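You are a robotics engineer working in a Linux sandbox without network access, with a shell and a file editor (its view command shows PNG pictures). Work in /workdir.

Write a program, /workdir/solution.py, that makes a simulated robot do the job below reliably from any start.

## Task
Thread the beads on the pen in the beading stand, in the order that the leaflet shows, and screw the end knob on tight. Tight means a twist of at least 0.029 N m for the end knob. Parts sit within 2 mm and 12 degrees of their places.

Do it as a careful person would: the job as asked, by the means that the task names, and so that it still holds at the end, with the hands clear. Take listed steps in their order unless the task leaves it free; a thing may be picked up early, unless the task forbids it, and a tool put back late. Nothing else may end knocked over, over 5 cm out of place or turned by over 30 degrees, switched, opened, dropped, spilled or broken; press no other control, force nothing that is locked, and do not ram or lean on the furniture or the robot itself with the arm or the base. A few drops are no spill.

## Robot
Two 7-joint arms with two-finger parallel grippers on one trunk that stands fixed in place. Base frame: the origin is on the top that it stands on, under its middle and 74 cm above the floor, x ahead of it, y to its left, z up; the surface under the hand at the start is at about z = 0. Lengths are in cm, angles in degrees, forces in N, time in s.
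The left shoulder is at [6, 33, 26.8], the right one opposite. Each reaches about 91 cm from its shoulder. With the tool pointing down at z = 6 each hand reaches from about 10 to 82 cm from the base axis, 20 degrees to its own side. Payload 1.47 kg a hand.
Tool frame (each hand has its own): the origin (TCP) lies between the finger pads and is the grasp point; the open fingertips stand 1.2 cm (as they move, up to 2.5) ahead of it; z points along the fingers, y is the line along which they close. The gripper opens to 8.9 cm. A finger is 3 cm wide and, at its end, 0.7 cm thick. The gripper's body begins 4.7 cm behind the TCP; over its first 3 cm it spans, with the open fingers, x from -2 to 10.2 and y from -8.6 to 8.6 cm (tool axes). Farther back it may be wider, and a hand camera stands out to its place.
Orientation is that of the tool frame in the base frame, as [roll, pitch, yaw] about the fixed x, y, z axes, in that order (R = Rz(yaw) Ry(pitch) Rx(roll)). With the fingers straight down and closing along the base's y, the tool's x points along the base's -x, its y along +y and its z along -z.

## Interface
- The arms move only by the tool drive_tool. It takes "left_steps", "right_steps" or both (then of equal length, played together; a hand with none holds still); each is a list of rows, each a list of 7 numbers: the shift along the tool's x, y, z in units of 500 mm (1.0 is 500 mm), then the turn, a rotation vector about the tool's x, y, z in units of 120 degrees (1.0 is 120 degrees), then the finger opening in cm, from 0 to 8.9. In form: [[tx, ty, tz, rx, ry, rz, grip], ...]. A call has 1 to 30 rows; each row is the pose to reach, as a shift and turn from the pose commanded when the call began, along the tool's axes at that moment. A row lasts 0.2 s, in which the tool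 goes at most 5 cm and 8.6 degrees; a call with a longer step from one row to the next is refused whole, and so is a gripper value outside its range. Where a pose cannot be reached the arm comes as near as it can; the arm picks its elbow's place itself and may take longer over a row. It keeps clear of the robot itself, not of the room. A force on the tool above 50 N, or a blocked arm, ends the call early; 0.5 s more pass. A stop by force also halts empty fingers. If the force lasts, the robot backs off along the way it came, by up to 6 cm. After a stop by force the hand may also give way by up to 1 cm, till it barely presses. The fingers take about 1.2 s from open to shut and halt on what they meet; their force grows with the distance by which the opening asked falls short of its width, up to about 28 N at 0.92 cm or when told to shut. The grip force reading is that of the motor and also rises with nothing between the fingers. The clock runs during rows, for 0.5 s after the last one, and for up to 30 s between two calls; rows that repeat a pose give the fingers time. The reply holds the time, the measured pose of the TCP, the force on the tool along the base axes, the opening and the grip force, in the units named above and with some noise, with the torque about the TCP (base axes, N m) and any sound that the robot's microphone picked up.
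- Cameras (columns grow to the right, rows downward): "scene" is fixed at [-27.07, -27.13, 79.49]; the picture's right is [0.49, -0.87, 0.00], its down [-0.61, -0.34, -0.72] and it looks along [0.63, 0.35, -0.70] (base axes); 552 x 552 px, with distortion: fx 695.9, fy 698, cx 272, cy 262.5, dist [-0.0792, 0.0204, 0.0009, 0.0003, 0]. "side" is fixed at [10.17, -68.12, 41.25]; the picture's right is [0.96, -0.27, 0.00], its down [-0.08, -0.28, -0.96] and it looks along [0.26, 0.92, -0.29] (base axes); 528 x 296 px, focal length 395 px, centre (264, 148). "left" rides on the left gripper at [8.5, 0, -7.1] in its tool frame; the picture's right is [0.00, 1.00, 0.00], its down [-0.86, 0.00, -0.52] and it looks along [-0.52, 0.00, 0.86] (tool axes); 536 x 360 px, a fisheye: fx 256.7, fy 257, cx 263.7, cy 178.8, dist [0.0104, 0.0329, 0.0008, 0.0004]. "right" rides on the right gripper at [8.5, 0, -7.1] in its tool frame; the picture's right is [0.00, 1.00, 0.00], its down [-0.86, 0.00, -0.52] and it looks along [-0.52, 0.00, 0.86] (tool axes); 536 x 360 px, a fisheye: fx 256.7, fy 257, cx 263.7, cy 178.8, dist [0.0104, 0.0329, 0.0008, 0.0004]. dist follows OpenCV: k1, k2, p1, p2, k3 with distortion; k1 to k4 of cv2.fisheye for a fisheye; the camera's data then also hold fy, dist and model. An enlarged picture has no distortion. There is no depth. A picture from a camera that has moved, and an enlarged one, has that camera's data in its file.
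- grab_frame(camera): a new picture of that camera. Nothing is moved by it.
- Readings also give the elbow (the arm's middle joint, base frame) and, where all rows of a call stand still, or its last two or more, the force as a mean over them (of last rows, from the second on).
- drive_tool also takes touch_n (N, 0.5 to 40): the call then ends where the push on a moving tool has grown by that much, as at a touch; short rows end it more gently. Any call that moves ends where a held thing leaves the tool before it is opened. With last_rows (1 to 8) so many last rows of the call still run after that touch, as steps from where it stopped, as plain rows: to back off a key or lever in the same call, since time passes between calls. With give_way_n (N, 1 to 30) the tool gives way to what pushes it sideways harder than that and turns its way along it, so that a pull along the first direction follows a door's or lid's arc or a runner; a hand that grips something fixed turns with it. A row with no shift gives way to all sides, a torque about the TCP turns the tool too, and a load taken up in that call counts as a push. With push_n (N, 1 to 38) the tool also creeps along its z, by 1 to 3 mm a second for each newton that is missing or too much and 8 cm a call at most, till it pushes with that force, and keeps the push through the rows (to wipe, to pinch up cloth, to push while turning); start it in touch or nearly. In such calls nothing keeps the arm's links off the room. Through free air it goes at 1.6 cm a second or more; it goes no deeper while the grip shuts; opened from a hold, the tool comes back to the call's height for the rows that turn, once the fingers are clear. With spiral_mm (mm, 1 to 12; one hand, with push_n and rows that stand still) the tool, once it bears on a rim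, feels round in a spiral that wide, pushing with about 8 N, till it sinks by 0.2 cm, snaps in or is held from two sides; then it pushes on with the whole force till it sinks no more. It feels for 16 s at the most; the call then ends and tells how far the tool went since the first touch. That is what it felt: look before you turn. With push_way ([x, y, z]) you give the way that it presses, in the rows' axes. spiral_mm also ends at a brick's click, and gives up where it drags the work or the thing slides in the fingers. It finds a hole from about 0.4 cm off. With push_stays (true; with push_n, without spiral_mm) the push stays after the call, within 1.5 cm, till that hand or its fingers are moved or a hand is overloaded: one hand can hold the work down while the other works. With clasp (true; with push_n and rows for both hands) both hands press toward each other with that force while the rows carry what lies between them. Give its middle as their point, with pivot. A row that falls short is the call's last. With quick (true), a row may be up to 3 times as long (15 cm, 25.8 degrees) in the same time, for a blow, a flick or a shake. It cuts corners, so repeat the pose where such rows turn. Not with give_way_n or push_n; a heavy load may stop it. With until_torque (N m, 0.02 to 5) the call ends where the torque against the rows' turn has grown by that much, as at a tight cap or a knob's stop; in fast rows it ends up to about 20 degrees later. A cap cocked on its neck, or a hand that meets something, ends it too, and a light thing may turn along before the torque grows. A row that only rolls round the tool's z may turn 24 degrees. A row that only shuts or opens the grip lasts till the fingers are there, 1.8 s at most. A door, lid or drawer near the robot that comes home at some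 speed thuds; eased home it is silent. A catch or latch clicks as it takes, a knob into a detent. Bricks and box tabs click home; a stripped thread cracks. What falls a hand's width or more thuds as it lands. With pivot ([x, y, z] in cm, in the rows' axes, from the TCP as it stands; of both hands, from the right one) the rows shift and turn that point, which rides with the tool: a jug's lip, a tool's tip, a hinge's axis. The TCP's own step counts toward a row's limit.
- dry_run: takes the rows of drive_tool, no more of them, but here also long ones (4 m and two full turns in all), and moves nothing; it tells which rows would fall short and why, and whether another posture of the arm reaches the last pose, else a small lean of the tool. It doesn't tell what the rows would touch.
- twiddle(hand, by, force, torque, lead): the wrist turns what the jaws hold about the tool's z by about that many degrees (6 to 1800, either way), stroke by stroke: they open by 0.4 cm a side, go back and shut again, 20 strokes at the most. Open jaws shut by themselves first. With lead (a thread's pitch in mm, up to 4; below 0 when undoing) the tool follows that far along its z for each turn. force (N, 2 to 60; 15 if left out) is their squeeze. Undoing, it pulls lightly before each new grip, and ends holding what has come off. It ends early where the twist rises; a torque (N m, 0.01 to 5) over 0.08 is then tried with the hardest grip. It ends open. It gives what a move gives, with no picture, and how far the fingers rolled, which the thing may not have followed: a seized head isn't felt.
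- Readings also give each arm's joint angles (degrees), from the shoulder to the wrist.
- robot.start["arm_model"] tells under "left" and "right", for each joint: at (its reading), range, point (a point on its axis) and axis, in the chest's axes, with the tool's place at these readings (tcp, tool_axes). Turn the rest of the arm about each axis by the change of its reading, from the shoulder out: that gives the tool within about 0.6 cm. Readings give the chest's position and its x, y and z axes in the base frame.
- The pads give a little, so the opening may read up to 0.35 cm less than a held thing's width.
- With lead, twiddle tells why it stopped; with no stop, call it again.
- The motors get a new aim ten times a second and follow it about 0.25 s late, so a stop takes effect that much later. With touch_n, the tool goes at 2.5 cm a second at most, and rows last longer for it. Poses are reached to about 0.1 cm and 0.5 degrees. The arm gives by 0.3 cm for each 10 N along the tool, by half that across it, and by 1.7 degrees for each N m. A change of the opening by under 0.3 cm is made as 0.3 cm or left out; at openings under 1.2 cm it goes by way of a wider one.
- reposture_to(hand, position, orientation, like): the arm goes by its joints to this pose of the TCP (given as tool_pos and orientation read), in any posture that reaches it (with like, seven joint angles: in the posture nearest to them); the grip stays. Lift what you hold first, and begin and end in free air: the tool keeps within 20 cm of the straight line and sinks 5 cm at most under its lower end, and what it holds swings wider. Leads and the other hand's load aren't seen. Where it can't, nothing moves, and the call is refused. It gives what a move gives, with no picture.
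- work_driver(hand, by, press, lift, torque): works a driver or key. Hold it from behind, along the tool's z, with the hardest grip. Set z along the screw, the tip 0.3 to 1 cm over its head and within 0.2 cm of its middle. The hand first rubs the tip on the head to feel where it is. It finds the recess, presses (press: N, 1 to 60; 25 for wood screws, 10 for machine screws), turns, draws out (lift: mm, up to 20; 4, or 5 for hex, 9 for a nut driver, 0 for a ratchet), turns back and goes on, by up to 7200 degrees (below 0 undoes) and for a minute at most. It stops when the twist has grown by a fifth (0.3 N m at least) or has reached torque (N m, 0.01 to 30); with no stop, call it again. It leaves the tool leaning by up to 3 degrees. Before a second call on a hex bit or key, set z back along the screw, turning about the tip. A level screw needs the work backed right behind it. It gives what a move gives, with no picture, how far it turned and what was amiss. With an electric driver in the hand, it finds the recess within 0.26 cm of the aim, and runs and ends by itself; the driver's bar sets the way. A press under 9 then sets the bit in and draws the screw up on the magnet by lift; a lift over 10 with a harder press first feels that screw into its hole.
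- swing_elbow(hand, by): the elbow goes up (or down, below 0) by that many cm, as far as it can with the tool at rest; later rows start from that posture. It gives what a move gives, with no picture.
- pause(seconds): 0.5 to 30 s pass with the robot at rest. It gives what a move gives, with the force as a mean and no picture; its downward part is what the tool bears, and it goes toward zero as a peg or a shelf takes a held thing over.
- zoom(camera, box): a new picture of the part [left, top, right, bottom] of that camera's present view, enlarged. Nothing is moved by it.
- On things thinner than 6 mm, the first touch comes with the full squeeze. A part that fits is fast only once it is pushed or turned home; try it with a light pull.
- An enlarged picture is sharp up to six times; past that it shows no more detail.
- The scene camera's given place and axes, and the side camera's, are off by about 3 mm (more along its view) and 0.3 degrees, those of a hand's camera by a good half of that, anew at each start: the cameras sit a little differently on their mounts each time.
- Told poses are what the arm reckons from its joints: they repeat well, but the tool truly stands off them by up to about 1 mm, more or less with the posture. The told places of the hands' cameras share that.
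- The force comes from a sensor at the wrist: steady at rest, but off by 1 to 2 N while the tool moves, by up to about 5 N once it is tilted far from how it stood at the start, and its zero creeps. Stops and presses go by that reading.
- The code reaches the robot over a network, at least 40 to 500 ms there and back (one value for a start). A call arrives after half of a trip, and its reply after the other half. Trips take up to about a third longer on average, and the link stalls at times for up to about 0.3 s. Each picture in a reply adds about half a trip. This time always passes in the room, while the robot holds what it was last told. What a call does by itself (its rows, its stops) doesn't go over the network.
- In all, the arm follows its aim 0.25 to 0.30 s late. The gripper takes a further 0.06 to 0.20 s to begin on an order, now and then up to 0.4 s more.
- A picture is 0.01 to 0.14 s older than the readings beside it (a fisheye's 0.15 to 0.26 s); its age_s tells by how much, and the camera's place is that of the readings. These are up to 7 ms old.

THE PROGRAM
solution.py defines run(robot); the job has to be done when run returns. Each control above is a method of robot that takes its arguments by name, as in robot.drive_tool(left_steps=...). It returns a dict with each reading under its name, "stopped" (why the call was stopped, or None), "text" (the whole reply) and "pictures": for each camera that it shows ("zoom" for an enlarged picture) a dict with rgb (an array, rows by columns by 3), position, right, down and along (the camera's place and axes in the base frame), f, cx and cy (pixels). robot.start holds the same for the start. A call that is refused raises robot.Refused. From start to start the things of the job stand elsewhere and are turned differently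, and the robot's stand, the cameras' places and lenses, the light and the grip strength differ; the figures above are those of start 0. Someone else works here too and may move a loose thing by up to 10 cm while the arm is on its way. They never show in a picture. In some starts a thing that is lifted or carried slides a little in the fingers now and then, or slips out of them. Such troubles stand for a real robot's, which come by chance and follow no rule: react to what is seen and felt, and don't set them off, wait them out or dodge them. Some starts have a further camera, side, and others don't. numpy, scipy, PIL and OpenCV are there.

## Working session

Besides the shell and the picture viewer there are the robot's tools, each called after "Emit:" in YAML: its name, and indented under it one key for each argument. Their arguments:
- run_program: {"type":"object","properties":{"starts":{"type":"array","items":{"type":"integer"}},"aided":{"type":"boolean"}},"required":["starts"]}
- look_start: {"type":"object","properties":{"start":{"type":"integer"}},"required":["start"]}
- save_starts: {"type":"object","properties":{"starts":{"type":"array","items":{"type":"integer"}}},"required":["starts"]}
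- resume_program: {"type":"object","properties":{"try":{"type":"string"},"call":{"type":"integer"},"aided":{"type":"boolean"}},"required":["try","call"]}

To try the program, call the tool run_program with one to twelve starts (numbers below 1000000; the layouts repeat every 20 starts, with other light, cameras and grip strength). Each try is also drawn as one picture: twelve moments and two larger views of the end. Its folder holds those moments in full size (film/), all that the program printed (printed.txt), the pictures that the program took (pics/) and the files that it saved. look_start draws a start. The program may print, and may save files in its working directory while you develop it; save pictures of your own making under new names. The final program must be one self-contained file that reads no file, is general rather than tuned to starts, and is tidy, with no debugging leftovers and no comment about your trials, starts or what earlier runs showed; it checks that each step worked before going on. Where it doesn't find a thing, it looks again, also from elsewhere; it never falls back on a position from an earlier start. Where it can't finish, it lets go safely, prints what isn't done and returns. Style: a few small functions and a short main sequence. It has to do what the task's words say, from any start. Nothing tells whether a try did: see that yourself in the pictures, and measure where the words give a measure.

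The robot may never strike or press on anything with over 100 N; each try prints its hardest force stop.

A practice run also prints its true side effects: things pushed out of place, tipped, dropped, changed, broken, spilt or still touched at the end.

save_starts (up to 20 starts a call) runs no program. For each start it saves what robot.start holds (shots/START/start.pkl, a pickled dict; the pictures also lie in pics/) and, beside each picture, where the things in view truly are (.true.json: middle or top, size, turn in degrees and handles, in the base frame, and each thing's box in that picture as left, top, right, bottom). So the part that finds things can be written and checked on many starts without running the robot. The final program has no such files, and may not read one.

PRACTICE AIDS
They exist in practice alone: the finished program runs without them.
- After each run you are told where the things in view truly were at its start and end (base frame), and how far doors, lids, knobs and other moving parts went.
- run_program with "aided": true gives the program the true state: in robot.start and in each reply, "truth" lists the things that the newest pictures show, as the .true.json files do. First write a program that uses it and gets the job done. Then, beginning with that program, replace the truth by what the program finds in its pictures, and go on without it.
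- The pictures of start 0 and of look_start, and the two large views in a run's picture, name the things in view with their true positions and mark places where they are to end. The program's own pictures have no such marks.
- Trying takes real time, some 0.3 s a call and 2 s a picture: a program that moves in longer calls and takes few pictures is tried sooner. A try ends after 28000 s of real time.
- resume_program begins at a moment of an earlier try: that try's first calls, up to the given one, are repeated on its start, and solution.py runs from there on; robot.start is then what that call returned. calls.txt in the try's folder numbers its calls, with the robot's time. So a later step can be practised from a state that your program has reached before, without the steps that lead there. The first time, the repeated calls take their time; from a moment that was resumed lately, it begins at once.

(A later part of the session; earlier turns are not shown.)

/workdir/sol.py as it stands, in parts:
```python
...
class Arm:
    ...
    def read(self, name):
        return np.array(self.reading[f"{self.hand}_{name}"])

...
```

```bash
cd /workdir && cat > tq.py <<'E'
import re,sys,glob
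for d in sorted(sum((glob.glob(a) for a in sys.argv[1:]),[])):
    try: L=open(d+'/log.txt').read().split('\n')
    except: continue
    idx=[i for i,l in enumerate(L) if l.startswith('  screw_down')]
    if not idx: continue
    i=idx[-1]; out=[]
    for l in L[i-12:i]:
        m=re.search(r'\[([-\d., ]+)\] \[([-\d., ]+)\] F \[([-\d., ]+)\] Tz ([-\d.]+) op ([\d.]+)',l)
        if m: out.append(f"{float(m[2].split(',')[2]):.0f}:{round(float(m[4])*100)}/{m[3].split(',')[2].strip()}"+('o' if float(m[5])>2 else '' if float(m[5])>1.3 else '*'))
    print(d[5:],' '.join(out))
E
python3 tq.py 'runs/02[0-9]_*' 'runs/03*'; cat runs/033_start316/printed.txt | tail; ls runs/033_start316/pics | tail -5
```

```text
020_start42 154:0/0.5 154:0/0.7 154:0/1.0 154:0/0.9 154:0/0.6o 154:0/0.5o 154:0/0.6o 154:0/0.5o 154:0/0.6o 154:0/0.5o
020_start44 10:1/-0.4* 10:2/-0.4* 10:1/-0.5* 10:1/-0.5* 10:1/-0.5o 10:1/-0.4o 10:1/-0.4o 10:1/-0.4o 10:1/-0.6o 10:1/-0.4o
020_start52 14:0/0.2* 14:0/0.0* 14:0/0.2* 14:0/-0.1* 14:0/0.0o 14:0/0.0o 14:-1/-0.2o 14:0/0.1o 14:0/0.0o 14:0/0.1o
022_start64 -26:3/0.0* -26:3/0.2* -26:2/0.1* -41:7/0.1* -41:6/0.0* -41:5/0.1* -41:5/0.1* -41:5/0.2* -41:4/0.2* -41:0/0.1o
022_start77 -50:3/-0.3* -50:3/-0.2* -50:2/-0.4* -65:6/-0.2* -65:5/-0.4* -65:5/-0.3* -65:4/-0.3* -65:4/-0.3* -65:4/-0.3* -65:-1/-0.4o
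026_start120 -31:1/0.6* -62:0/0.2* -92:1/0.1* -121:2/0.9* -121:0/0.4o 59:0/0.2o 58:-1/0.3o 58:0/0.2* 44:2/0.7* 29:4/0.4* 14:5/0.0* 14:0/-0.1o
026_start127 -25:1/1.0* -55:0/0.5* -85:0/1.0* -115:2/0.7* -115:-1/0.8o 65:1/1.0o 65:0/1.1o 65:1/0.9* 50:2/0.9* 20:5/1.6* 5:8/1.0* 5:0/0.9o
026_start128 -135:1/0.2* -150:-1/-0.2* -150:-1/-0.1o 30:-1/0.0o 30:-2/0.2o 30:-1/0.2* 0:1/0.0* -14:1/0.7* -30:1/0.0* -45:3/0.0* -59:5/0.3* -59:-2/-0.1o
027_start120 -2:0/0.1* -32:0/0.7* -62:0/0.1* -92:0/0.1* -122:1/0.1* -122:0/0.2o 58:0/0.3o 58:0/0.5o 58:0/0.5* 28:4/0.5* 13:5/0.4* 13:0/0.1o
027_start123 -34:0/0.1* -64:1/0.3* -94:0/0.3* -124:2/0.2* -124:0/0.2o 56:0/0.3o 56:1/0.3o 56:0/0.3* 41:2/0.4* 11:5/0.1* -4:7/0.4* -4:0/0.2o
027_start126 -55:2/0.1* -86:2/0.1* -116:2/-0.1* -116:2/-0.1o 65:1/-0.1o 64:1/0.0o 64:2/0.1* 35:2/0.0* 5:4/0.2* -10:6/0.0* -25:7/0.7* -25:1/0.2o
027_start139 -89:0/0.0* -119:1/0.0* -149:1/-0.2* -149:0/-0.2o 31:1/-0.2o 31:1/-0.2o 31:2/-0.2* 1:3/-0.1* -14:4/-0.1* -29:5/-0.1* -44:7/-0.2* -44:1/-0.2o
027_start202 -13:0/0.5* -43:1/0.6* -73:1/0.5* -103:2/0.6* -103:1/0.5o 77:1/0.9o 77:1/0.8o 77:2/0.9* 46:2/1.3* 17:7/0.9* 2:8/1.0* 2:1/1.0o
032_start309 -52:-3/0.2* -82:-2/0.2* -112:-2/0.2* -142:0/0.2* -142:-3/0.1o 38:-2/0.1o 38:-2/0.2o 38:-1/0.1* 23:1/0.3* 8:2/0.2* -7:3/0.3* -7:-2/0.0o
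032_start310 -73:2/0.2* -103:2/0.3* -133:3/0.2* -133:1/0.3o 47:1/0.4o 47:1/0.4o 47:2/0.4* 32:4/0.5* 17:4/0.5* 2:6/0.3* -13:7/0.5* -13:2/0.3o
032_start312 -71:0/0.2* -101:0/0.6* -131:2/0.4* -146:3/0.2* -161:3/0.6* -162:0/0.3o 19:0/0.1o 19:0/0.3o 19:1/0.1* 4:4/0.4* -11:5/0.3* -11:0/0.6o
032_start313 -12:1/0.2* -42:2/0.1* -72:2/-0.2* -102:3/0.2* -132:5/0.0* -132:3/0.2o 48:2/0.1o 48:2/0.1o 48:3/0.1* 33:6/0.1* 18:6/0.1* 18:1/0.0o
033_start315 -42:2/1.0* -73:2/1.0* -102:1/0.9* -133:2/0.9* -133:1/1.0o 47:1/0.9o 47:0/0.7o 47:1/0.7* 18:2/0.9* -13:5/0.9* -27:7/0.8* -28:2/1.0o
033_start316 -124:0/-0.3o 56:0/-0.5o 56:1/-0.7o 56:1/-0.6 26:3/-0.6 11:4/0.0 -4:4/0.1 -19:5/-0.5 -34:1/-1.2 -64:5/-0.3* -79:6/-0.2* -79:0/-0.5o
033_start318 4:0/0.4 -26:0/0.4 -56:0/0.3 -86:0/0.6 -116:1/0.1 -116:-1/0.1o 65:-1/0.2o 64:-1/0.3o 64:-1/0.2 34:3/0.5 20:4/0.1 19:0/0.2o
The beads are threaded and the end knob is tight.
578_zoom.png
583_zoom.json
583_zoom.png
585_zoom.json
585_zoom.png
```

```bash
cd /workdir && sed -n 668,684p runs/033_start316/calls.txt | cut -c1-200; cat shim.py; cat shim_full.py | head -50
```

```text
668 1001.7 s drive_tool
669 1003.1 s drive_tool
670 1004.2 s drive_tool
671 1007.5 s drive_tool
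672 1008.6 s drive_tool
673 1010.2 s drive_tool
674 1011.5 s drive_tool
675 1012.6 s drive_tool
676 1014.5 s drive_tool
677 1015.7 s drive_tool
678 1017.0 s drive_tool
679 1019.1 s drive_tool
680 1020.3 s drive_tool
681 1021.7 s drive_tool
682 1023.0 s drive_tool
683 1024.3 s drive_tool
684 1025.8 s drive_tool
import sys; sys.path.insert(0,'/workdir')
import importlib, dev
importlib.reload(dev)
def run(robot): dev.run(robot)
import sys; sys.path.insert(0,'/workdir')
import importlib, dev, numpy as np, json
importlib.reload(dev)
CFG=json.load(open('/workdir/cfg.json'))
def main(S,robot,log,st):
    globals().update({k:v for k,v in S.items() if not k.startswith('__') and k!='run'})
    rng=np.random.default_rng(int(abs(robot.start['left_tool_pos'][0])*100)+CFG['seed'])
    left=dict(CFG['drops']); real=S['set_on_rod']
    def drop(arm,part,scene):
        way=level(scene[STAND].place,24)-arm.place; a=arm.place+way*rng.uniform(0,0.5)+rng.normal(0,1.5,3)*[1,1,0]
        pitch=-rng.uniform(*CFG['pitch']); arm.move(a,pitch=pitch)
        poses=arm.line(arm.pose,arm.pose+np.r_[3*way/norm(way),0,0],0.75,6); arm.grip=part.shape.width+1.2
        arm.drive(arm.rows(poses)); arm.set_grip(0); arm.move(arm.place,pitch=0); log('DROP',part.name,a,round(pitch))
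    def wrapped(arm,part,hold,top,scene):
        if left.get(part.name,0): left[part.name]-=1; drop(arm,part,scene)
        return real(arm,part,hold,top,scene)
    S['set_on_rod']=wrapped
    sp=S['stray_places']
    def told(arm,part,scene):
        P=sp(arm,part,scene); key={'end knob':'knob','pink ball':'ball','gold spacer':'spacer'}.get(part.name,'disc')
        for q in [q for q in st['truth'] or [] if key in q['name'] and q['centre'][2]<2.42]: log('TRUE',q,'rank',[i for i,p in enumerate(P) if norm((p-q['centre'])[:2])<1])
        return P
    S['stray_places']=told
    S['run'](robot)
def run(robot): dev.run(robot,main)
```

```bash
cd /workdir && cat > solution.py <<'E'
import numpy as np
PUSH=0
def run(robot):
    def rows(a,g): return [[0,0,0,0,0,a/120,g]]*2
    def show(tag,r):
        t=robot.grab_frame(camera='scene')['truth']
        print(tag,r['left_tool_pos'][2],r['left_orientation'][2],'F',r['left_force'],'Tz',r['left_wrist_torque'][2],'op',r['left_opening'],[(q['name'][:9],q.get('yaw'),q['centre']) for q in t if any(k in q['name'] for k in('stand','pen','knob'))])
    r=robot.drive_tool(left_steps=[[0,0,0,0,0,0,0]]); show('grip',r)
    for i in range(14):
        r=robot.drive_tool(left_steps=rows(10,0)); show(i,r)
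    r=robot.drive_tool(left_steps=[[0,0,0,0,0,0,2.4]]); show('open',r)
E
```

```text
(no output)
```

Emit:
resume_program:
  try: "033_start316"
  call: 672
  aided: true

```text
start 316: the program ran to its end; ended at 1034 s after 32 calls; force stops 0; side effects: none; picture: runs/034_start316/film.png
truly, at the start (base frame, cm): beadable pen middle [18.0, 7.5, 9.2], turned -90.0 degrees; disc bead middle [24.8, -14.2, 2.6], turned 92.0 degrees; spacer bead middle [19.8, -1.8, 2.5], turned 92.0 degrees; disc bead middle [20.4, -18.6, 2.6], turned 92.0 degrees; spacer bead middle [19.9, -6.0, 2.5], turned 92.0 degrees; glitter ball bead middle [24.5, -5.8, 3.1], turned 92.0 degrees; spacer bead middle [20.1, -10.2, 2.5], turned 92.0 degrees; disc bead middle [25.1, -22.6, 2.6], turned 92.0 degrees; spacer bead middle [20.2, -14.4, 2.5], turned 92.0 degrees; disc bead middle [20.5, -22.8, 2.6], turned 92.0 degrees; end knob middle [24.4, -1.6, 2.9], turned 92.0 degrees; folded purple t-shirt middle [38.0, -43.0, 3.1], turned -89.0 degrees; folded purple t-shirt middle [39.0, -42.5, 1.0], turned -91.0 degrees; beading leaflet middle [44.3, -6.6, 13.3], turned -78.0 degrees; barrel bead middle [24.7, -10.0, 2.9], turned 92.0 degrees; barrel bead middle [25.0, -18.4, 2.9], turned 92.0 degrees
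truly, at the end (base frame, cm): beadable pen middle [18.0, 7.5, 9.3], turned -107.0 degrees; disc bead middle [18.0, 7.5, 9.9], turned 110.0 degrees; spacer bead middle [18.0, 7.5, 10.6], turned 124.0 degrees; disc bead middle [18.0, 7.5, 11.2], turned 129.0 degrees; spacer bead middle [18.0, 7.4, 11.8], turned 132.0 degrees; glitter ball bead middle [18.0, 7.5, 13.0], turned 119.0 degrees; spacer bead middle [18.0, 7.5, 15.4], turned 98.0 degrees; disc bead middle [18.0, 7.5, 14.8], turned 115.0 degrees; spacer bead middle [18.0, 7.5, 14.1], turned 108.0 degrees; disc bead middle [18.0, 7.5, 16.0], turned 47.0 degrees; end knob middle [18.0, 7.5, 17.1], turned 43.0 degrees; beading stand middle [18.0, 7.5, 2.6], turned -96.0 degrees; barrel bead middle [24.6, -10.1, 2.9], turned 92.0 degrees; bead board middle [22.4, -12.2, 1.3], turned -88.0 degrees; beading leaflet middle [44.3, -6.6, 13.3], turned -78.0 degrees; barrel bead middle [24.9, -18.5, 2.9], turned 92.0 degrees
dable ', -97.0, [18.0, 7.5, 9.2]), ('end knob', 132.0, [18.1, 7.5, 17.0]), ('beading s', -90.0, [18.0, 7.5, 2.6])]
1 19.2 36.2 F [0.6, 0.7, -0.4] Tz 0.03 op 1.32 [('beadable ', -97.0, [18.0, 7.5, 9.2]), ('end knob', 122.0, [18.0, 7.4, 17.0]), ('beading s', -90.0, [18.0, 7.5, 2.6])]
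2 19.23 26.1 F [1.0, 0.0, -0.6] Tz 0.03 op 1.32 [('beadable ', -99.0, [18.0, 7.5, 9.3]), ('end knob', 112.0, [18.0, 7.5, 17.0]), ('beading s', -91.0, [18.0, 7.5, 2.6])]
3 19.26 16.2 F [0.8, 0.4, -0.5] Tz 0.04 op 1.32 [('beadable ', -101.0, [18.0, 7.5, 9.3]), ('end knob', 102.0, [18.0, 7.5, 17.0]), ('beading s', -91.0, [18.0, 7.5, 2.6])]
4 19.27 6.1 F [0.1, -0.3, -0.8] Tz 0.05 op 1.32 [('beadable ', -103.0, [18.0, 7.5, 9.3]), ('end knob', 92.0, [18.0, 7.4, 17.0]), ('beading s', -92.0, [18.0, 7.5, 2.6])]
5 19.27 -3.9 F [1.1, -0.6, -0.4] Tz 0.06 op 1.32 [('beadable ', -105.0, [18.0, 7.4, 9.3]), ('end knob', 82.0, [18.0, 7.4, 17.0]), ('beading s', -92.0, [18.0, 7.5, 2.6])]
6 19.27 -13.9 F [1.0, 0.3, -0.2] Tz 0.07 op 1.32 [('beadable ', -107.0, [18.0, 7.5, 9.3]), ('end knob', 72.0, [18.0, 7.5, 17.0]), ('beading s', -92.0, [18.0, 7.5, 2.6])]
7 19.27 -23.8 F [0.7, -0.3, -0.2] Tz 0.07 op 1.32 [('beadable ', -109.0, [18.0, 7.5, 9.3]), ('end knob', 62.0, [18.0, 7.4, 17.0]), ('beading s', -93.0, [18.0, 7.5, 2.6])]
8 19.27 -33.5 F [0.5, 0.6, 0.0] Tz 0.08 op 1.32 [('beadable ', -111.0, [18.0, 7.5, 9.3]), ('end knob', 53.0, [18.0, 7.4, 17.0]), ('beading s', -93.0, [18.0, 7.5, 2.6])]
9 19.27 -43.5 F [1.4, -0.1, -0.3] Tz 0.08 op 1.32 [('beadable ', -112.0, [18.0, 7.5, 9.3]), ('end knob', 50.0, [18.0, 7.5, 17.0]), ('beading s', -93.0, [18.0, 7.5, 2.6])]
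10 19.27 -53.9 F [1.2, 0.5, -0.2] Tz 0.03 op 1.25 [('beadable ', -107.0, [18.0, 7.5, 9.3]), ('end knob', 55.0, [18.0, 7.5, 17.1]), ('beading s', -93.0, [18.0, 7.5, 2.6])]
11 19.27 -63.6 F [0.4, 0.0, -0.5] Tz 0.07 op 1.25 [('beadable ', -109.0, [18.0, 7.5, 9.3]), ('end knob', 50.0, [18.0, 7.5, 17.1]), ('beading s', -93.0, [18.0, 7.5, 2.6])]
12 19.28 -73.7 F [1.3, -0.5, -0.4] Tz 0.06 op 1.25 [('beadable ', -114.0, [18.0, 7.5, 9.3]), ('end knob', 41.0, [18.0, 7.5, 17.1]), ('beading s', -94.0, [18.0, 7.5, 2.6])]
13 19.28 -83.7 F [0.1, -0.4, -0.8] Tz 0.09 op 1.25 [('beadable ', -118.0, [18.0, 7.5, 9.3]), ('end knob', 31.0, [18.0, 7.5, 17.1]), ('beading s', -96.0, [18.0, 7.5, 2.6])]
open 19.22 -83.6 F [0.6, 0.2, -0.3] Tz 0.0 op 2.38 [('beadable ', -108.0, [18.0, 7.5, 9.3]), ('end knob', 42.0, [18.0, 7.5, 17.1]), ('beading s', -96.0, [18.0, 7.5, 2.6])]
```

```bash
cd /workdir && cat > solution.py <<'E'
import numpy as np
def run(robot):
    def rows(a,g,z=0): return [[0,0,z/50,0,0,a/120,g]]*2
    def show(tag,r):
        t=robot.grab_frame(camera='scene')['truth']
        print(tag,r['left_tool_pos'][2],r['left_orientation'][2],'F',r['left_force'],'Tz',r['left_wrist_torque'][2],r['left_opening'],[(q.get('yaw'),q['centre'][2]) for q in t if any(k in q['name'] for k in('stand','pen','knob'))])
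    r=robot.drive_tool(left_steps=[[0,0,0,0,0,0,0]]); show('grip',r)
    r=robot.drive_tool(left_steps=rows(0,0,0.15)); show('push',r)
    for i in range(8):
        r=robot.drive_tool(left_steps=rows(22.5,0)); show(i,r)
    r=robot.drive_tool(left_steps=[[0,0,0,0,0,0,2.4]]); show('open',r)
    r=robot.drive_tool(left_steps=[[0,0,-0.15/50,0,0,-a/120,2.4] for a in range(15,181,15)]); show('back',r)
    r=robot.drive_tool(left_steps=[[0,0,0,0,0,0,0]]); show('grip',r)
    r=robot.drive_tool(left_steps=rows(0,0,0.15)); show('push',r)
    for i in range(5):
        r=robot.drive_tool(left_steps=rows(15,0)); show(i,r)
    r=robot.drive_tool(left_steps=[[0,0,0,0,0,0,2.4]]); show('open',r)
E
```

```text
(no output)
```

Emit:
resume_program:
  try: "033_start316"
  call: 662
  aided: true

```text
start 316: the program ran to its end; ended at 1025 s after 40 calls; force stops 0; side effects: none; picture: runs/035_start316/film.png
truly, at the start (base frame, cm): beadable pen middle [18.0, 7.5, 9.2], turned -90.0 degrees; disc bead middle [24.8, -14.2, 2.6], turned 92.0 degrees; spacer bead middle [19.8, -1.8, 2.5], turned 92.0 degrees; disc bead middle [20.4, -18.6, 2.6], turned 92.0 degrees; spacer bead middle [19.9, -6.0, 2.5], turned 92.0 degrees; glitter ball bead middle [24.5, -5.8, 3.1], turned 92.0 degrees; spacer bead middle [20.1, -10.2, 2.5], turned 92.0 degrees; disc bead middle [25.1, -22.6, 2.6], turned 92.0 degrees; spacer bead middle [20.2, -14.4, 2.5], turned 92.0 degrees; disc bead middle [20.5, -22.8, 2.6], turned 92.0 degrees; end knob middle [24.4, -1.6, 2.9], turned 92.0 degrees; folded purple t-shirt middle [38.0, -43.0, 3.1], turned -89.0 degrees; folded purple t-shirt middle [39.0, -42.5, 1.0], turned -91.0 degrees; beading leaflet middle [44.3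, -6.6, 13.3], turned -78.0 degrees; barrel bead middle [24.7, -10.0, 2.9], turned 92.0 degrees; barrel bead middle [25.0, -18.4, 2.9], turned 92.0 degrees
truly, at the end (base frame, cm): beadable pen middle [18.0, 7.5, 9.2], turned -97.0 degrees; disc bead middle [18.0, 7.5, 9.8], turned 120.0 degrees; spacer bead middle [18.0, 7.5, 10.4], turned 133.0 degrees; disc bead middle [18.0, 7.5, 11.0], turned 139.0 degrees; spacer bead middle [18.0, 7.5, 11.6], turned 142.0 degrees; glitter ball bead middle [18.0, 7.5, 12.8], turned 130.0 degrees; spacer bead middle [18.0, 7.6, 15.2], turned 114.0 degrees; disc bead middle [18.0, 7.5, 14.6], turned 129.0 degrees; spacer bead middle [18.0, 7.5, 14.0], turned 121.0 degrees; disc bead middle [18.0, 7.5, 15.8], turned 64.0 degrees; end knob middle [18.0, 7.5, 16.9], turned 74.0 degrees; beading stand middle [18.0, 7.5, 2.6], turned -90.0 degrees; barrel bead middle [24.6, -10.1, 2.9], turned 92.0 degrees; bead board middle [22.4, -12.2, 1.3], turned -88.0 degrees; beading leaflet middle [44.3, -6.6, 13.3], turned -78.0 degrees; barrel bead middle [24.9, -18.5, 2.9], turned 92.0 degrees
grip 19.19 56.1 F [0.9, -0.3, -0.5] Tz 0.01 1.32 [(-95.0, 9.2), (-38.0, 17.0), (-90.0, 2.6)]
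push 19.18 56.0 F [0.4, 0.0, 2.4] Tz 0.01 1.32 [(-95.0, 9.2), (-38.0, 17.0), (-90.0, 2.6)]
0 19.18 33.6 F [0.6, 0.1, 2.3] Tz 0.02 1.32 [(-96.0, 9.2), (-61.0, 17.0), (-90.0, 2.6)]
1 19.17 10.9 F [0.5, 0.1, 2.8] Tz 0.01 1.32 [(-96.0, 9.2), (-84.0, 17.0), (-90.0, 2.6)]
2 19.16 -11.6 F [0.3, -0.2, 2.3] Tz 0.01 1.32 [(-96.0, 9.2), (-106.0, 16.9), (-90.0, 2.6)]
3 19.16 -34.0 F [0.6, -0.1, 2.8] Tz 0.0 1.32 [(-96.0, 9.2), (-129.0, 16.9), (-90.0, 2.6)]
4 19.15 -56.6 F [0.1, -0.6, 2.1] Tz 0.0 1.32 [(-96.0, 9.2), (-151.0, 16.9), (-90.0, 2.6)]
5 19.15 -79.1 F [0.5, 0.3, 3.1] Tz 0.01 1.32 [(-96.0, 9.2), (-174.0, 16.9), (-90.0, 2.6)]
6 19.14 -101.5 F [-0.1, 0.0, 3.5] Tz 0.01 1.32 [(-96.0, 9.2), (164.0, 16.9), (-90.0, 2.6)]
7 19.14 -124.2 F [0.6, 0.5, 2.8] Tz 0.01 1.32 [(-96.0, 9.2), (141.0, 16.9), (-90.0, 2.6)]
open 19.08 -123.7 F [0.6, -0.9, -0.3] Tz 0.0 2.41 [(-96.0, 9.2), (142.0, 16.9), (-90.0, 2.6)]
back 19.28 56.4 F [1.2, -0.5, -0.6] Tz 0.0 2.41 [(-96.0, 9.2), (142.0, 16.9), (-90.0, 2.6)]
grip 19.25 56.3 F [0.9, -0.2, -0.3] Tz 0.01 1.32 [(-96.0, 9.2), (142.0, 16.9), (-90.0, 2.6)]
push 19.25 56.3 F [0.8, 0.4, 2.4] Tz 0.01 1.32 [(-96.0, 9.2), (142.0, 16.9), (-90.0, 2.6)]
0 19.24 41.4 F [0.3, 0.8, 4.0] Tz 0.02 1.32 [(-97.0, 9.2), (127.0, 16.9), (-90.0, 2.6)]
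1 19.24 26.3 F [0.0, 0.8, 3.9] Tz 0.03 1.32 [(-98.0, 9.2), (112.0, 16.9), (-90.0, 2.6)]
2 19.24 11.2 F [0.6, 0.9, 4.3] Tz 0.03 1.32 [(-100.0, 9.2), (97.0, 16.9), (-90.0, 2.6)]
3 19.24 -3.7 F [0.8, 0.7, 2.6] Tz 0.04 1.32 [(-102.0, 9.2), (82.0, 16.9), (-90.0, 2.6)]
4 19.24 -18.8 F [0.4, 0.6, 2.8] Tz 0.05 1.32 [(-104.0, 9.2), (67.0, 16.9), (-90.0, 2.6)]
open 19.12 -18.8 F [0.8, 0.1, -0.6] Tz -0.01 2.41 [(-97.0, 9.2), (74.0, 16.9), (-90.0, 2.6)]
```

```bash
cd /workdir && cat runs/035_start316/printed.txt
```

```text
grip 19.19 56.1 F [0.9, -0.3, -0.5] Tz 0.01 1.32 [(-95.0, 9.2), (-38.0, 17.0), (-90.0, 2.6)]
push 19.18 56.0 F [0.4, 0.0, 2.4] Tz 0.01 1.32 [(-95.0, 9.2), (-38.0, 17.0), (-90.0, 2.6)]
0 19.18 33.6 F [0.6, 0.1, 2.3] Tz 0.02 1.32 [(-96.0, 9.2), (-61.0, 17.0), (-90.0, 2.6)]
1 19.17 10.9 F [0.5, 0.1, 2.8] Tz 0.01 1.32 [(-96.0, 9.2), (-84.0, 17.0), (-90.0, 2.6)]
2 19.16 -11.6 F [0.3, -0.2, 2.3] Tz 0.01 1.32 [(-96.0, 9.2), (-106.0, 16.9), (-90.0, 2.6)]
3 19.16 -34.0 F [0.6, -0.1, 2.8] Tz 0.0 1.32 [(-96.0, 9.2), (-129.0, 16.9), (-90.0, 2.6)]
4 19.15 -56.6 F [0.1, -0.6, 2.1] Tz 0.0 1.32 [(-96.0, 9.2), (-151.0, 16.9), (-90.0, 2.6)]
5 19.15 -79.1 F [0.5, 0.3, 3.1] Tz 0.01 1.32 [(-96.0, 9.2), (-174.0, 16.9), (-90.0, 2.6)]
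6 19.14 -101.5 F [-0.1, 0.0, 3.5] Tz 0.01 1.32 [(-96.0, 9.2), (164.0, 16.9), (-90.0, 2.6)]
7 19.14 -124.2 F [0.6, 0.5, 2.8] Tz 0.01 1.32 [(-96.0, 9.2), (141.0, 16.9), (-90.0, 2.6)]
open 19.08 -123.7 F [0.6, -0.9, -0.3] Tz 0.0 2.41 [(-96.0, 9.2), (142.0, 16.9), (-90.0, 2.6)]
back 19.28 56.4 F [1.2, -0.5, -0.6] Tz 0.0 2.41 [(-96.0, 9.2), (142.0, 16.9), (-90.0, 2.6)]
grip 19.25 56.3 F [0.9, -0.2, -0.3] Tz 0.01 1.32 [(-96.0, 9.2), (142.0, 16.9), (-90.0, 2.6)]
push 19.25 56.3 F [0.8, 0.4, 2.4] Tz 0.01 1.32 [(-96.0, 9.2), (142.0, 16.9), (-90.0, 2.6)]
0 19.24 41.4 F [0.3, 0.8, 4.0] Tz 0.02 1.32 [(-97.0, 9.2), (127.0, 16.9), (-90.0, 2.6)]
1 19.24 26.3 F [0.0, 0.8, 3.9] Tz 0.03 1.32 [(-98.0, 9.2), (112.0, 16.9), (-90.0, 2.6)]
2 19.24 11.2 F [0.6, 0.9, 4.3] Tz 0.03 1.32 [(-100.0, 9.2), (97.0, 16.9), (-90.0, 2.6)]
3 19.24 -3.7 F [0.8, 0.7, 2.6] Tz 0.04 1.32 [(-102.0, 9.2), (82.0, 16.9), (-90.0, 2.6)]
4 19.24 -18.8 F [0.4, 0.6, 2.8] Tz 0.05 1.32 [(-104.0, 9.2), (67.0, 16.9), (-90.0, 2.6)]
open 19.12 -18.8 F [0.8, 0.1, -0.6] Tz -0.01 2.41 [(-97.0, 9.2), (74.0, 16.9), (-90.0, 2.6)]
```

```bash
cd /workdir && sed -n 745,905p runs/033_start314/log.txt | grep -v "dry " | cut -c1-190 | sed 's/ j \[[^]]*\]//' | grep -v "fit_shape\|match_" | head -120
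```

```text
  fit_lie ( ) CAP [29.99 -3.1   1.28] 1.000 0.400 = (0.396 [30.04 -3.24  1.64] 90 90)
  inspect_stray  end knob [30.12 -3.37  1.  ]  = ([30.04 -3.24  1.64] 90 90)
  reachable  [ 23.     7.67  17.   -56.14  90.  ]  = True
  reachable  [ 23.     7.67  17.   -86.14 -90.  ]  = True
  reachable  [ 30.04  -3.24   3.54 -26.45   0.  ]  = True
    #445 drive l t646.0 [29.97, -3.32, 24.02] [-180.0, -0.1, -26.2] F [-0.6, 0.3, 0.4] Tz 0.0 op 2.21  
    #446 drive l t653.9 [30.06, -3.16, 6.5] [-179.9, -0.1, -26.3] F [-0.5, 0.1, 0.4] Tz 0.0 op 2.21  
    #447 drive l t655.9 [30.07, -3.28, 3.56] [-179.9, -0.1, -26.7] F [-0.4, 0.1, 0.4] Tz 0.0 op 2.21  
    #448 drive l t657.2 [30.07, -3.28, 3.57] [-179.9, -0.1, -26.7] F [-0.4, 0.1, 0.5] Tz 0.0 op 1.69  
  grasp  [30.04 -3.24  3.54] = True
    #449 drive l t659.4 [30.1, -3.26, 23.97] [179.8, 0.1, -26.3] F [-0.5, 0.0, 0.2] Tz 0.0 op 1.43  
  reachable  [  32.51  -24.96    2.64 -110.42   -0.1 ]  = True
    #451 drive l t663.4 [32.49, -24.99, 23.97] [-179.9, 0.2, -110.5] F [-0.3, 0.2, 0.3] Tz 0.0 op 1.43  
  hover  [ 32.51 -24.96   2.64]  -0.100 -26.700 = True
    #452 drive l t664.5 [32.51, -24.97, 23.97] [-179.8, -0.3, -110.5] F [-0.4, 0.2, 0.2] Tz 0.0 op 1.43  
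    #453 drive l t665.6 [32.5, -24.97, 24.07] [179.6, 0.1, -110.5] F [-0.5, 0.3, 0.3] Tz 0.0 op 1.43  
    #454 drive l t675.1 [32.54, -25.04, 2.62] [-179.9, -0.3, -110.4] F [-0.4, 0.1, 0.5] Tz 0.01 op 1.35  
    #455 drive l t676.2 [32.54, -25.04, 2.63] [-179.9, -0.3, -110.5] F [-0.4, 0.1, 0.5] Tz 0.01 op 2.31  
    #456 drive l t678.3 [32.5, -25.04, 24.05] [-179.7, 0.0, -110.0] F [-0.1, 0.2, 0.5] Tz 0.01 op 2.31  
  let_go  = None
  put_aside   2.640 = [ 32.51 -24.96   0.64]
    #457 drive l t679.2 [32.53, -25.03, 23.98] [-179.8, 0.1, -110.0] F [-0.4, 0.2, 0.6] Tz 0.01 op 2.31  
  reachable  [ 32.51 -24.96   5.   -65.42   0.  ]  = True
    #459 drive l t681.9 [32.56, -24.93, 24.01] [179.8, 0.2, -65.5] F [-0.5, 0.1, 0.6] Tz 0.01 op 2.31  
  hover  [ 32.51 -24.96   5.  ]  = True
    #460 drive l t683.2 [27.01, -27.48, 20.49] [-179.8, -0.1, -65.5] F [-0.3, 0.5, 0.1] Tz 0.0 op 2.31  
    pic z/107_inspect_stray ([ 32.51 -24.96   0.64] 45)
    #462 drive l t685.2 [38.01, -22.5, 20.47] [-179.9, -0.2, -65.5] F [-0.5, 0.0, 0.5] Tz 0.0 op 2.31  
    pic z/108_inspect_stray ([ 32.51 -24.96   0.64] 45)
    #464 drive l t686.7 [32.45, -25.0, 20.5] [179.8, 0.2, -65.5] F [-0.4, 0.1, 0.6] Tz 0.0 op 2.31  
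    #465 drive l t687.8 [32.43, -24.97, 24.05] [179.8, -0.1, -65.5] F [-0.4, 0.1, 0.3] Tz 0.0 op 2.31  
  fit_lie ( ) CAP [ 32.54 -25.19   1.23] 0.000 0.400 = (0.469 [ 32.47 -25.05   0.64] 90 340)
  inspect_stray  end knob [ 32.51 -24.96   0.64]  = ([ 32.47 -25.05   0.64] 90 340)
  reachable  [ 23.     7.67  17.   -56.14  90.  ]  = True
  reachable  [ 23.     7.67  17.   -86.14 -90.  ]  = False
  reachable  [  23.      7.67   17.   -101.14  -90.  ]  = True
  reachable  [ 33.13 -25.29   2.54 -20.     0.  ]  = True
    #470 drive l t700.6 [33.17, -25.29, 23.99] [-180.0, -0.1, -19.8] F [-0.6, 0.0, 0.3] Tz 0.0 op 2.31  
    #471 drive l t708.9 [33.14, -25.28, 5.48] [-180.0, -0.1, -19.8] F [-0.7, 0.3, 0.7] Tz 0.01 op 2.31  
    #472 drive l t711.0 [33.13, -25.26, 2.61] [-179.9, -0.1, -20.3] F [-0.6, 0.3, 0.7] Tz 0.01 op 2.31  
    #473 drive l t712.3 [33.12, -25.25, 2.6] [-179.9, 0.0, -20.3] F [-0.6, 0.2, 0.6] Tz 0.01 op 0.0  
  grasp  [ 33.13 -25.29   2.54] = True
    #474 drive l t713.8 [33.12, -25.25, 2.6] [-179.9, 0.0, -20.3] F [-0.7, 0.3, 0.6] Tz 0.01 op 2.21  
    #475 drive l t716.0 [33.17, -25.29, 24.0] [180.0, 0.1, -19.8] F [-0.5, 0.4, 0.3] Tz 0.0 op 2.21  
  reachable  [  33.13  -25.29    2.54 -200.      0.  ]  = False
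  reachable  [ 32.47 -25.05   2.54 -65.49   0.  ]  = True
    #478 drive l t719.1 [32.43, -25.06, 23.96] [-179.9, -0.1, -65.3] F [-0.7, 0.3, 0.3] Tz 0.0 op 2.21  
    #479 drive l t727.3 [32.46, -24.96, 5.59] [179.7, 0.3, -65.8] F [-0.5, 0.1, 0.6] Tz 0.0 op 2.21  
    #480 drive l t729.9 [32.48, -25.08, 2.54] [-179.9, 0.0, -65.3] F [-0.6, -0.1, 0.7] Tz 0.01 op 2.21 STOP stopped in row 8 (left hand): the force on the too
    #481 drive l t731.4 [32.48, -25.07, 2.53] [-179.9, 0.0, -65.3] F [-0.6, 0.0, 0.6] Tz 0.01 op 0.0  
  grasp  [ 32.47 -25.05   2.54] = True
    #482 drive l t732.7 [32.48, -25.08, 2.54] [-179.9, 0.0, -65.3] F [-0.6, 0.1, 0.7] Tz 0.0 op 2.21  
    #483 drive l t734.8 [32.42, -25.07, 24.0] [-179.9, -0.1, -65.3] F [-0.5, 0.2, 0.4] Tz 0.0 op 2.21  
  reachable  [ 32.47 -25.05   2.54 -80.49   0.  ]  = True
    #485 drive l t736.4 [32.47, -25.06, 23.97] [179.7, 0.1, -80.5] F [-0.7, 0.1, 0.6] Tz 0.0 op 2.21  
    #486 drive l t744.7 [32.6, -24.99, 5.58] [-179.9, 0.0, -80.4] F [-0.5, 0.0, 0.5] Tz 0.01 op 2.21  
    #487 drive l t747.0 [32.41, -25.11, 2.52] [-179.8, 0.0, -80.4] F [-0.2, 0.2, 0.7] Tz 0.0 op 2.21  
    #488 drive l t748.3 [32.4, -25.11, 2.51] [-179.8, 0.0, -80.7] F [-0.5, 0.2, 0.5] Tz 0.0 op 0.0  
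  grasp  [ 32.47 -25.05   2.54] = True
    #489 drive l t749.8 [32.4, -25.12, 2.52] [-179.8, 0.0, -80.7] F [-0.3, 0.2, 0.7] Tz 0.01 op 2.21  
    #490 drive l t751.9 [32.43, -25.07, 24.02] [179.9, -0.2, -80.7] F [-0.7, 0.2, 0.3] Tz 0.01 op 2.21  
  reachable  [ 32.47 -25.05   2.54 -50.49   0.  ]  = True
    #492 drive l t754.2 [32.47, -25.09, 23.99] [-180.0, 0.3, -50.3] F [-0.7, 0.0, 0.4] Tz 0.01 op 2.21  
    #493 drive l t762.5 [32.54, -25.06, 5.47] [-179.7, -0.2, -50.3] F [-0.6, 0.1, 0.6] Tz 0.01 op 2.21  
    #494 drive l t764.5 [32.49, -25.05, 2.6] [179.6, 0.0, -50.8] F [-0.4, 0.0, 0.6] Tz 0.01 op 2.21  
    #495 drive l t765.9 [32.49, -25.04, 2.6] [179.6, 0.0, -50.8] F [-0.5, 0.0, 0.6] Tz 0.01 op 0.0  
  grasp  [ 32.47 -25.05   2.54] = True
    #496 drive l t767.4 [32.49, -25.04, 2.59] [179.6, 0.0, -50.8] F [-0.5, -0.1, 0.5] Tz 0.01 op 2.21  
    #497 drive l t769.5 [32.43, -25.1, 24.05] [-180.0, 0.0, -50.4] F [-0.4, 0.0, 0.3] Tz 0.01 op 2.21  
  reachable  [ 32.47 -25.05   2.54 -95.49   0.  ]  = True
    #499 drive l t772.1 [32.52, -25.04, 23.92] [-179.8, 0.1, -95.3] F [-0.6, -0.1, 0.5] Tz 0.01 op 2.21  
    #500 drive l t780.4 [32.38, -25.04, 5.55] [-180.0, 0.2, -95.4] F [-0.6, 0.2, 0.5] Tz 0.01 op 2.21  
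    #501 drive l t782.9 [32.48, -25.01, 2.52] [179.9, -0.3, -95.9] F [-0.5, 0.1, 0.7] Tz 0.01 op 2.21 STOP stopped in row 8 (left hand): the force on the tool
    #502 drive l t784.2 [32.48, -25.01, 2.51] [179.9, -0.3, -95.9] F [-0.4, 0.1, 0.6] Tz 0.01 op 0.0  
  grasp  [ 32.47 -25.05   2.54] = True
    #503 drive l t785.8 [32.49, -25.01, 2.52] [179.9, -0.3, -95.9] F [-0.6, 0.2, 0.8] Tz 0.01 op 2.21  
    #504 drive l t787.9 [32.46, -25.01, 24.03] [-179.9, 0.0, -95.5] F [-0.5, -0.1, 0.5] Tz 0.01 op 2.21  
  reachable  [ 32.47 -25.05   2.54 -35.49   0.  ]  = True
    #506 drive l t791.2 [32.5, -25.07, 23.97] [180.0, 0.2, -35.7] F [-0.6, 0.0, 0.4] Tz 0.01 op 2.21  
    #507 drive l t799.5 [32.54, -25.06, 5.53] [-180.0, 0.2, -35.2] F [-0.5, 0.3, 0.6] Tz 0.02 op 2.21  
    #508 drive l t801.6 [32.46, -25.04, 2.54] [-179.8, -0.3, -35.6] F [-0.7, 0.0, 0.4] Tz 0.01 op 2.21  
    #509 drive l t802.8 [32.46, -25.04, 2.54] [-179.8, -0.2, -35.6] F [-0.6, 0.0, 0.5] Tz 0.01 op 0.0  
  grasp  [ 32.47 -25.05   2.54] = True
    #510 drive l t804.1 [32.45, -25.04, 2.54] [-179.8, -0.2, -35.6] F [-0.8, 0.1, 0.6] Tz 0.01 op 2.21  
    #511 drive l t806.2 [32.42, -25.0, 24.07] [179.8, -0.2, -35.7] F [-0.6, -0.1, 0.1] Tz 0.01 op 2.21  
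  reachable  [  32.47  -25.05    2.54 -110.49    0.  ]  = True
    #513 drive l t809.9 [32.47, -25.04, 23.92] [179.8, 0.0, -110.2] F [-0.6, 0.0, 0.2] Tz 0.01 op 2.21  
    #514 drive l t818.1 [32.51, -25.01, 5.54] [-179.8, 0.1, -110.7] F [-0.5, 0.2, 0.7] Tz 0.02 op 2.21  
    #515 drive l t820.4 [32.48, -25.1, 2.58] [179.8, 0.1, -110.7] F [-0.7, -0.1, 0.4] Tz 0.01 op 2.21  
    #516 drive l t821.7 [32.48, -25.1, 2.58] [179.8, 0.1, -110.2] F [-0.5, 0.1, 0.4] Tz 0.01 op 0.0  
  grasp  [ 32.47 -25.05   2.54] = True
    #517 drive l t823.2 [32.48, -25.1, 2.58] [179.8, 0.1, -110.2] F [-0.5, 0.1, 0.5] Tz 0.01 op 2.21  
    #518 drive l t825.3 [32.44, -25.0, 24.02] [-179.9, -0.2, -110.7] F [-0.6, 0.2, 0.5] Tz 0.01 op 2.21  
  reachable  [ 32.47 -25.05   2.54 -20.49   0.  ]  = True
    #520 drive l t829.5 [32.51, -25.09, 23.99] [179.9, 0.0, -20.5] F [-0.6, 0.1, 0.5] Tz 0.01 op 2.21  
    #521 drive l t837.8 [32.51, -24.93, 5.5] [179.9, 0.0, -20.5] F [-0.5, 0.1, 0.6] Tz 0.01 op 2.21  
    #522 drive l t840.1 [32.43, -25.06, 2.54] [-179.7, 0.1, -20.5] F [-0.5, -0.2, 0.9] Tz 0.02 op 2.21 STOP stopped in row 7 (left hand): the force on the too
    #523 drive l t841.4 [32.42, -25.05, 2.53] [-179.6, 0.1, -20.5] F [-0.5, 0.1, 0.6] Tz 0.02 op 0.0  
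  grasp  [ 32.47 -25.05   2.54] = True
    #524 drive l t842.7 [32.42, -25.06, 2.54] [-179.7, 0.1, -20.5] F [-0.6, 0.0, 0.7] Tz 0.02 op 2.21  
    #525 drive l t845.0 [32.43, -25.07, 24.09] [-179.7, 0.0, -20.6] F [-0.6, 0.1, 0.6] Tz 0.01 op 2.21  
    #526 drive l t846.9 [35.36, -15.35, 39.91] [179.8, -0.1, -20.6] F [-0.5, 0.2, 0.4] Tz 0.01 op 2.21  
    #527 repos l t848.1 [35.37, -15.31, 40.03] [179.8, 0.1, -29.9] F [-0.5, 0.1, 0.5] Tz 0.01 op 2.21  
    pic z/109_survey ()
    pic z/110_likely_places ([ 27.33 -13.67   0.4 ] 90)
  likely_places  end knob  = ([ 27.38 -20.27   2.9 ] [ 29.91 -12.21   2.9 ] [ 25.65 -24.31   2.9 ])
    #530 drive l t850.5 [35.38, -15.31, 40.02] [179.8, 0.1, -29.9] F [-0.5, 0.1, 0.4] Tz 0.01 op 2.68  
  reachable  [ 27.38 -20.27   4.5  -68.13   0.  ]  = True
    #532 drive l t853.0 [27.35, -20.25, 23.89] [-179.9, 0.2, -68.1] F [-0.6, -0.1, 0.5] Tz 0.01 op 2.68  
  hover  [ 27.38 -20.27   4.5 ]  = True
    #533 drive l t854.5 [23.7, -21.75, 13.18] [-179.9, -0.2, -68.0] F [-0.5, 0.0, 0.5] Tz 0.01 op 2.68  
    pic z/111_inspect ([ 27.38 -20.27   2.9 ] 45)
    #535 drive l t856.0 [31.18, -18.76, 13.22] [179.9, 0.1, -68.5] F [-0.7, 0.0, 0.6] Tz 0.01 op 2.68  
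    pic z/112_inspect ([ 27.38 -20.27   2.9 ] 45)
    #537 drive l t857.5 [27.31, -20.31, 13.21] [-179.9, -0.1, -68.0] F [-0.4, 0.1, 0.5] Tz 0.01 op 2.68  
  inspect  end knob [ 27.38 -20.27   2.9 ] = None
    #538 drive l t859.7 [27.25, -20.32, 24.07] [-179.9, -0.2, -68.0] F [-0.8, 0.2, 0.3] Tz 0.02 op 2.68  
    #539 drive l t860.6 [27.26, -20.33, 24.03] [-179.9, -0.1, -68.0] F [-0.7, 0.2, 0.5] Tz 0.01 op 2.68  
  reachable  [ 29.91 -12.21   4.5  -62.12   0.  ]  = True
    #541 drive l t862.2 [30.05, -12.24, 23.97] [179.7, 0.1, -62.1] F [-0.6, 0.2, 0.4] Tz 0.0 op 2.68  
```

```bash
cd /workdir && for d in runs/0*; do if [ -f $d/log.txt ]; then n=$(grep -c "held thing left" $d/log.txt); k=$(grep -c "^DROP" $d/log.txt); s=$(grep -c "SOUND" $d/log.txt); p=$(grep -c "^pick>" $d/log.txt); echo -n "${d#runs/}:left$n/drop$k/snd$s/pick$p  "; fi; done
```

```text
005_start0:left0/drop0/snd0/pick0  006_start0:left0/drop0/snd0/pick0  007_start0:left0/drop0/snd0/pick0  008_start0:left0/drop0/snd0/pick0  009_start1:left0/drop0/snd0/pick0  009_start12:left0/drop0/snd0/pick0  009_start15:left0/drop0/snd0/pick0  009_start17:left0/drop0/snd0/pick0  009_start4:left0/drop0/snd0/pick0  009_start8:left0/drop0/snd0/pick0  010_start12:left0/drop0/snd0/pick0  010_start4:left0/drop0/snd0/pick0  011_start4:left0/drop0/snd0/pick0  012_start4:left0/drop0/snd0/pick0  013_start12:left0/drop0/snd0/pick0  013_start17:left0/drop0/snd0/pick0  013_start4:left0/drop0/snd0/pick0  014_start24:left0/drop0/snd0/pick0  015_start24:left0/drop0/snd0/pick0  016_start21:left0/drop0/snd0/pick0  016_start22:left0/drop0/snd0/pick0  016_start25:left0/drop0/snd0/pick0  016_start27:left0/drop0/snd0/pick0  016_start32:left0/drop0/snd0/pick0  016_start37:left0/drop0/snd0/pick0  017_start4:left0/drop0/snd0/pick0  018_start41:left0/drop0/snd0/pick0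  019_start41:left0/drop0/snd0/pick10  020_start42:left0/drop0/snd31/pick11  020_start44:left0/drop0/snd30/pick11  020_start52:left0/drop0/snd29/pick11  020_start57:left0/drop0/snd0/pick9  021_start64:left0/drop0/snd0/pick0  021_start77:left0/drop0/snd0/pick0  022_start64:left0/drop0/snd2/pick10  022_start77:left0/drop0/snd1/pick10  024_start112:left0/drop0/snd0/pick0  025_start102:left0/drop0/snd0/pick0  025_start105:left0/drop0/snd0/pick0  025_start112:left0/drop0/snd0/pick0  025_start114:left0/drop0/snd0/pick0  025_start116:left0/drop0/snd0/pick0  025_start119:left0/drop0/snd7/pick0  026_start120:left0/drop0/snd13/pick10  026_start123:left0/drop0/snd18/pick11  026_start126:left1/drop0/snd2/pick11  026_start127:left0/drop0/snd1/pick10  026_start128:left0/drop0/snd8/pick10  026_start139:left0/drop0/snd239/pick10  027_start120:left0/drop0/snd2/pick10  027_start123:left0/drop0/snd2/pick10  027_start126:left0/drop0/snd2/pick10  027_start139:left0/drop0/snd366/pick10  027_start202:left0/drop0/snd3/pick10  027_start205:left1/drop0/snd1/pick11  028_start205:left0/drop8/snd8/pick8  028_start209:left0/drop8/snd11/pick8  028_start210:left0/drop8/snd8/pick8  028_start211:left0/drop8/snd8/pick8  029_start201:left0/drop2/snd2/pick3  029_start213:left0/drop2/snd3/pick3  029_start214:left0/drop1/snd1/pick2  029_start215:left0/drop2/snd3/pick3  029_start216:left0/drop1/snd1/pick2  029_start218:left0/drop1/snd9/pick2  030_start201:left0/drop1/snd2/pick2  030_start213:left0/drop1/snd1/pick2  030_start214:left1/drop1/snd2/pick2  030_start215:left0/drop1/snd3/pick2  030_start216:left0/drop1/snd3/pick2  030_start218:left0/drop1/snd2/pick2  031_start205:left0/drop4/snd12/pick14  031_start209:left0/drop4/snd7/pick8  031_start210:left1/drop4/snd9/pick9  031_start211:left1/drop4/snd23/pick10  031_start213:left0/drop4/snd12/pick8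  031_start214:left0/drop4/snd17/pick8  032_start305:left0/drop0/snd0/pick0  032_start309:left0/drop1/snd3/pick11  032_start310:left0/drop1/snd2/pick11  032_start311:left0/drop1/snd1/pick11  032_start312:left0/drop1/snd3/pick12  032_start313:left0/drop1/snd2/pick11  033_start305:left2/drop1/snd14/pick12  033_start311:left0/drop1/snd3/pick12  033_start314:left0/drop1/snd4/pick12  033_start315:left0/drop1/snd5/pick11  033_start316:left0/drop1/snd3/pick11  033_start318:left0/drop1/snd3/pick11  
```

```bash
cd /workdir && for d in 026_start126 027_start205; do echo == $d; n=$(grep -n "held thing left" runs/$d/log.txt | head -1 | cut -d: -f1); sed -n $((n-14)),$((n+2))p runs/$d/log.txt | cut -c1-330 | sed 's/ j \[[^]]*\]//'; done; grep SOUND runs/027_start139/log.txt | sed 's/.*SOUND//' | sort | uniq -c | sort -rn | head -5;  grep SOUND runs/033_start318/log.txt | sed 's/ j \[[^]]*\]//' | cut -c1-300
```

```text
== 026_start126
  hover  [27.67 22.67 13.2 ]  None = True
    #307 drive l t563.3 [25.91, 18.97, 24.01] [-179.7, -0.1, -25.5] F [0.0, -0.1, 0.0] Tz 0.02 op 1.32  
    pic z/076_find_tip ([27.67 22.67 16.  ] 45)
    #309 drive l t565.7 [29.43, 26.34, 24.03] [179.8, 0.1, -25.5] F [0.0, -0.5, -0.5] Tz 0.01 op 1.32  
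    pic z/077_find_tip ([27.67 22.67 16.  ] 45)
  fit_shape ( ) ROD [27.67 22.67 17.  ] (1 1 0) = (0.316 [27.82 22.59 17.  ])
  fit_shape () ROD [27.82 22.59 17.  ] (0.100 0.100 0) = (0.516 [27.86 22.55 17.  ])
  fit_shape () ROD [27.82 22.59 17.  ] (0.100 0.100 0) = (0.211 [27.76 22.59 17.  ])
    #311 drive l t569.0 [42.27, 8.16, 41.04] [-179.9, 0.2, -25.5] F [0.2, -0.4, -0.1] Tz 0.01 op 1.32  
    #312 repos l t570.7 [42.33, 8.34, 41.01] [-179.9, -0.2, -0.3] F [0.1, -0.4, 0.1] Tz 0.01 op 1.32  
    pic z/078_survey ()
  match_outline  bead board = (0.927 99 [30.33  0.33  0.4 ])
  match_outline  beading stand = (0.897 0 [27.67 22.67  0.8 ])
  match_leaflet  (0.927 99 [30.33  0.33  0.4 ]) = (0.828 -87 [46.33 20.33  0.  ])
    #315 drive l t574.8 [28.09, 22.04, 24.62] [179.7, -0.2, -24.1] F [0.2, -0.5, 0.2] Tz 0.02 op 0.0 STOP stopped in row 7 (left hand): the held thing left the tool; the commanded pose is now the measured one SOUND [('heard', 'thud'), ('stopped in row 7 (left hand)', 'the held thing left the tool;
    #317 drive l t577.0 [27.66, 22.68, 23.95] [179.8, 0.0, -40.5] F [0.5, -0.4, 0.3] Tz 0.02 op 0.0  
  hover  [27.67 22.67 13.2 ]  None = True
== 027_start205
    pic z/085_inspect ([27.96 14.38  2.9 ] 45)
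    #339 drive r t476.0 [26.34, 10.73, 13.23] [179.7, 0.1, 154.8] F [0.5, -0.4, -0.2] Tz 0.01 op 2.64  
    pic z/086_inspect ([27.96 14.38  2.9 ] 45)
  fit_shape ( ) CAP [27.96 14.38  2.9 ] (0.700 0.700 0.700) = (0.465 [27.73 14.4   2.92])
  inspect  end knob [27.96 14.38  2.9 ] = [27.73 14.4   2.9 ]
    #341 drive r t478.2 [27.71, 14.41, 13.2] [-179.5, 0.1, 155.3] F [0.1, -0.2, -0.2] Tz 0.01 op 2.64  
    #342 drive r t481.5 [27.7, 14.44, 6.96] [179.9, 0.1, 155.3] F [0.0, -0.5, -0.1] Tz 0.01 op 2.64  
    #343 drive r t483.4 [27.72, 14.39, 4.84] [179.7, -0.3, 154.8] F [0.0, -0.5, -0.3] Tz 0.01 op 2.64  
    #344 drive r t484.9 [27.72, 14.4, 4.84] [179.7, -0.3, 154.8] F [0.1, -0.6, -0.1] Tz 0.02 op 1.28  
    #345 drive r t486.7 [27.75, 14.38, 6.91] [-180.0, 0.1, 155.3] F [0.4, -0.4, -0.4] Tz 0.01 op 1.28  
  grasp  end knob [27.73 14.4   2.9 ] = [-0.02 -0.01  1.94]
    #346 drive r t488.6 [27.71, 14.38, 23.96] [-180.0, 0.1, 155.3] F [0.2, -0.4, -0.2] Tz 0.01 op 1.28  
  pick  end knob  = [-0.02 -0.01  1.94]
set_on_rod>  end knob [-0.02 -0.01  1.94] 16.130 
    #348 drive r t491.1 [24.86, 18.69, 23.96] [-179.7, 0.2, 106.9] F [0.1, -0.5, -0.1] Tz 0.01 op 0.0 STOP stopped in row 9 (right hand): the held thing left the tool; the commanded pose is now the measured one SOUND [('heard', 'thud'), ('stopped in row 9 (right hand)', 'the held thing left the to
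    #350 drive r t496.1 [18.36, 27.68, 23.97] [179.9, 0.1, -11.4] F [0.3, -0.4, -0.1] Tz 0.02 op 0.0  
  hover  [18.33 27.67 13.2 ]  None = True
    364  [('head pan, tilt', [-0.2, 66.4])]
      1  [('head pan, tilt', [-0.2, 66.4]), ('stopped in row 6 (left hand)', "the force on the tool changed by as much as was asked; the commanded pose now lies on the row's line, as far along as the tool got")]
      1  [('head pan, tilt', [-0.2, 66.4]), ('stopped in row 4 (left hand)', "the force on the tool changed by as much as was asked; the commanded pose now lies on the row's line, as far along as the tool got")]
    #361 drive l t489.7 [33.5, 15.09, 24.02] [-179.8, -47.9, -36.3] F [0.2, -0.6, 0.1] Tz 0.1 op 2.45  SOUND [('heard', 'thud')]
    #430 drive l t590.8 [34.96, 13.58, 3.91] [179.7, 0.1, -79.9] F [-0.5, -0.7, 1.4] Tz -0.01 op 2.2 STOP stopped in row 8 (left hand): the force on the tool changed by as much as was asked; the commanded pose now lies on the row's line, as far along as the tool got SOUND [('stopped in row 8 (left h
    #475 drive l t678.9 [28.96, 20.92, 18.12] [-60.2, 89.7, 64.2] F [0.7, -0.5, 0.4] Tz -0.13 op 1.21 STOP stopped in row 6 (left hand): the force on the tool changed by as much as was asked; the commanded pose now lies on the row's line, as far along as the tool got SOUND [('stopped in row 6 (left 
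```

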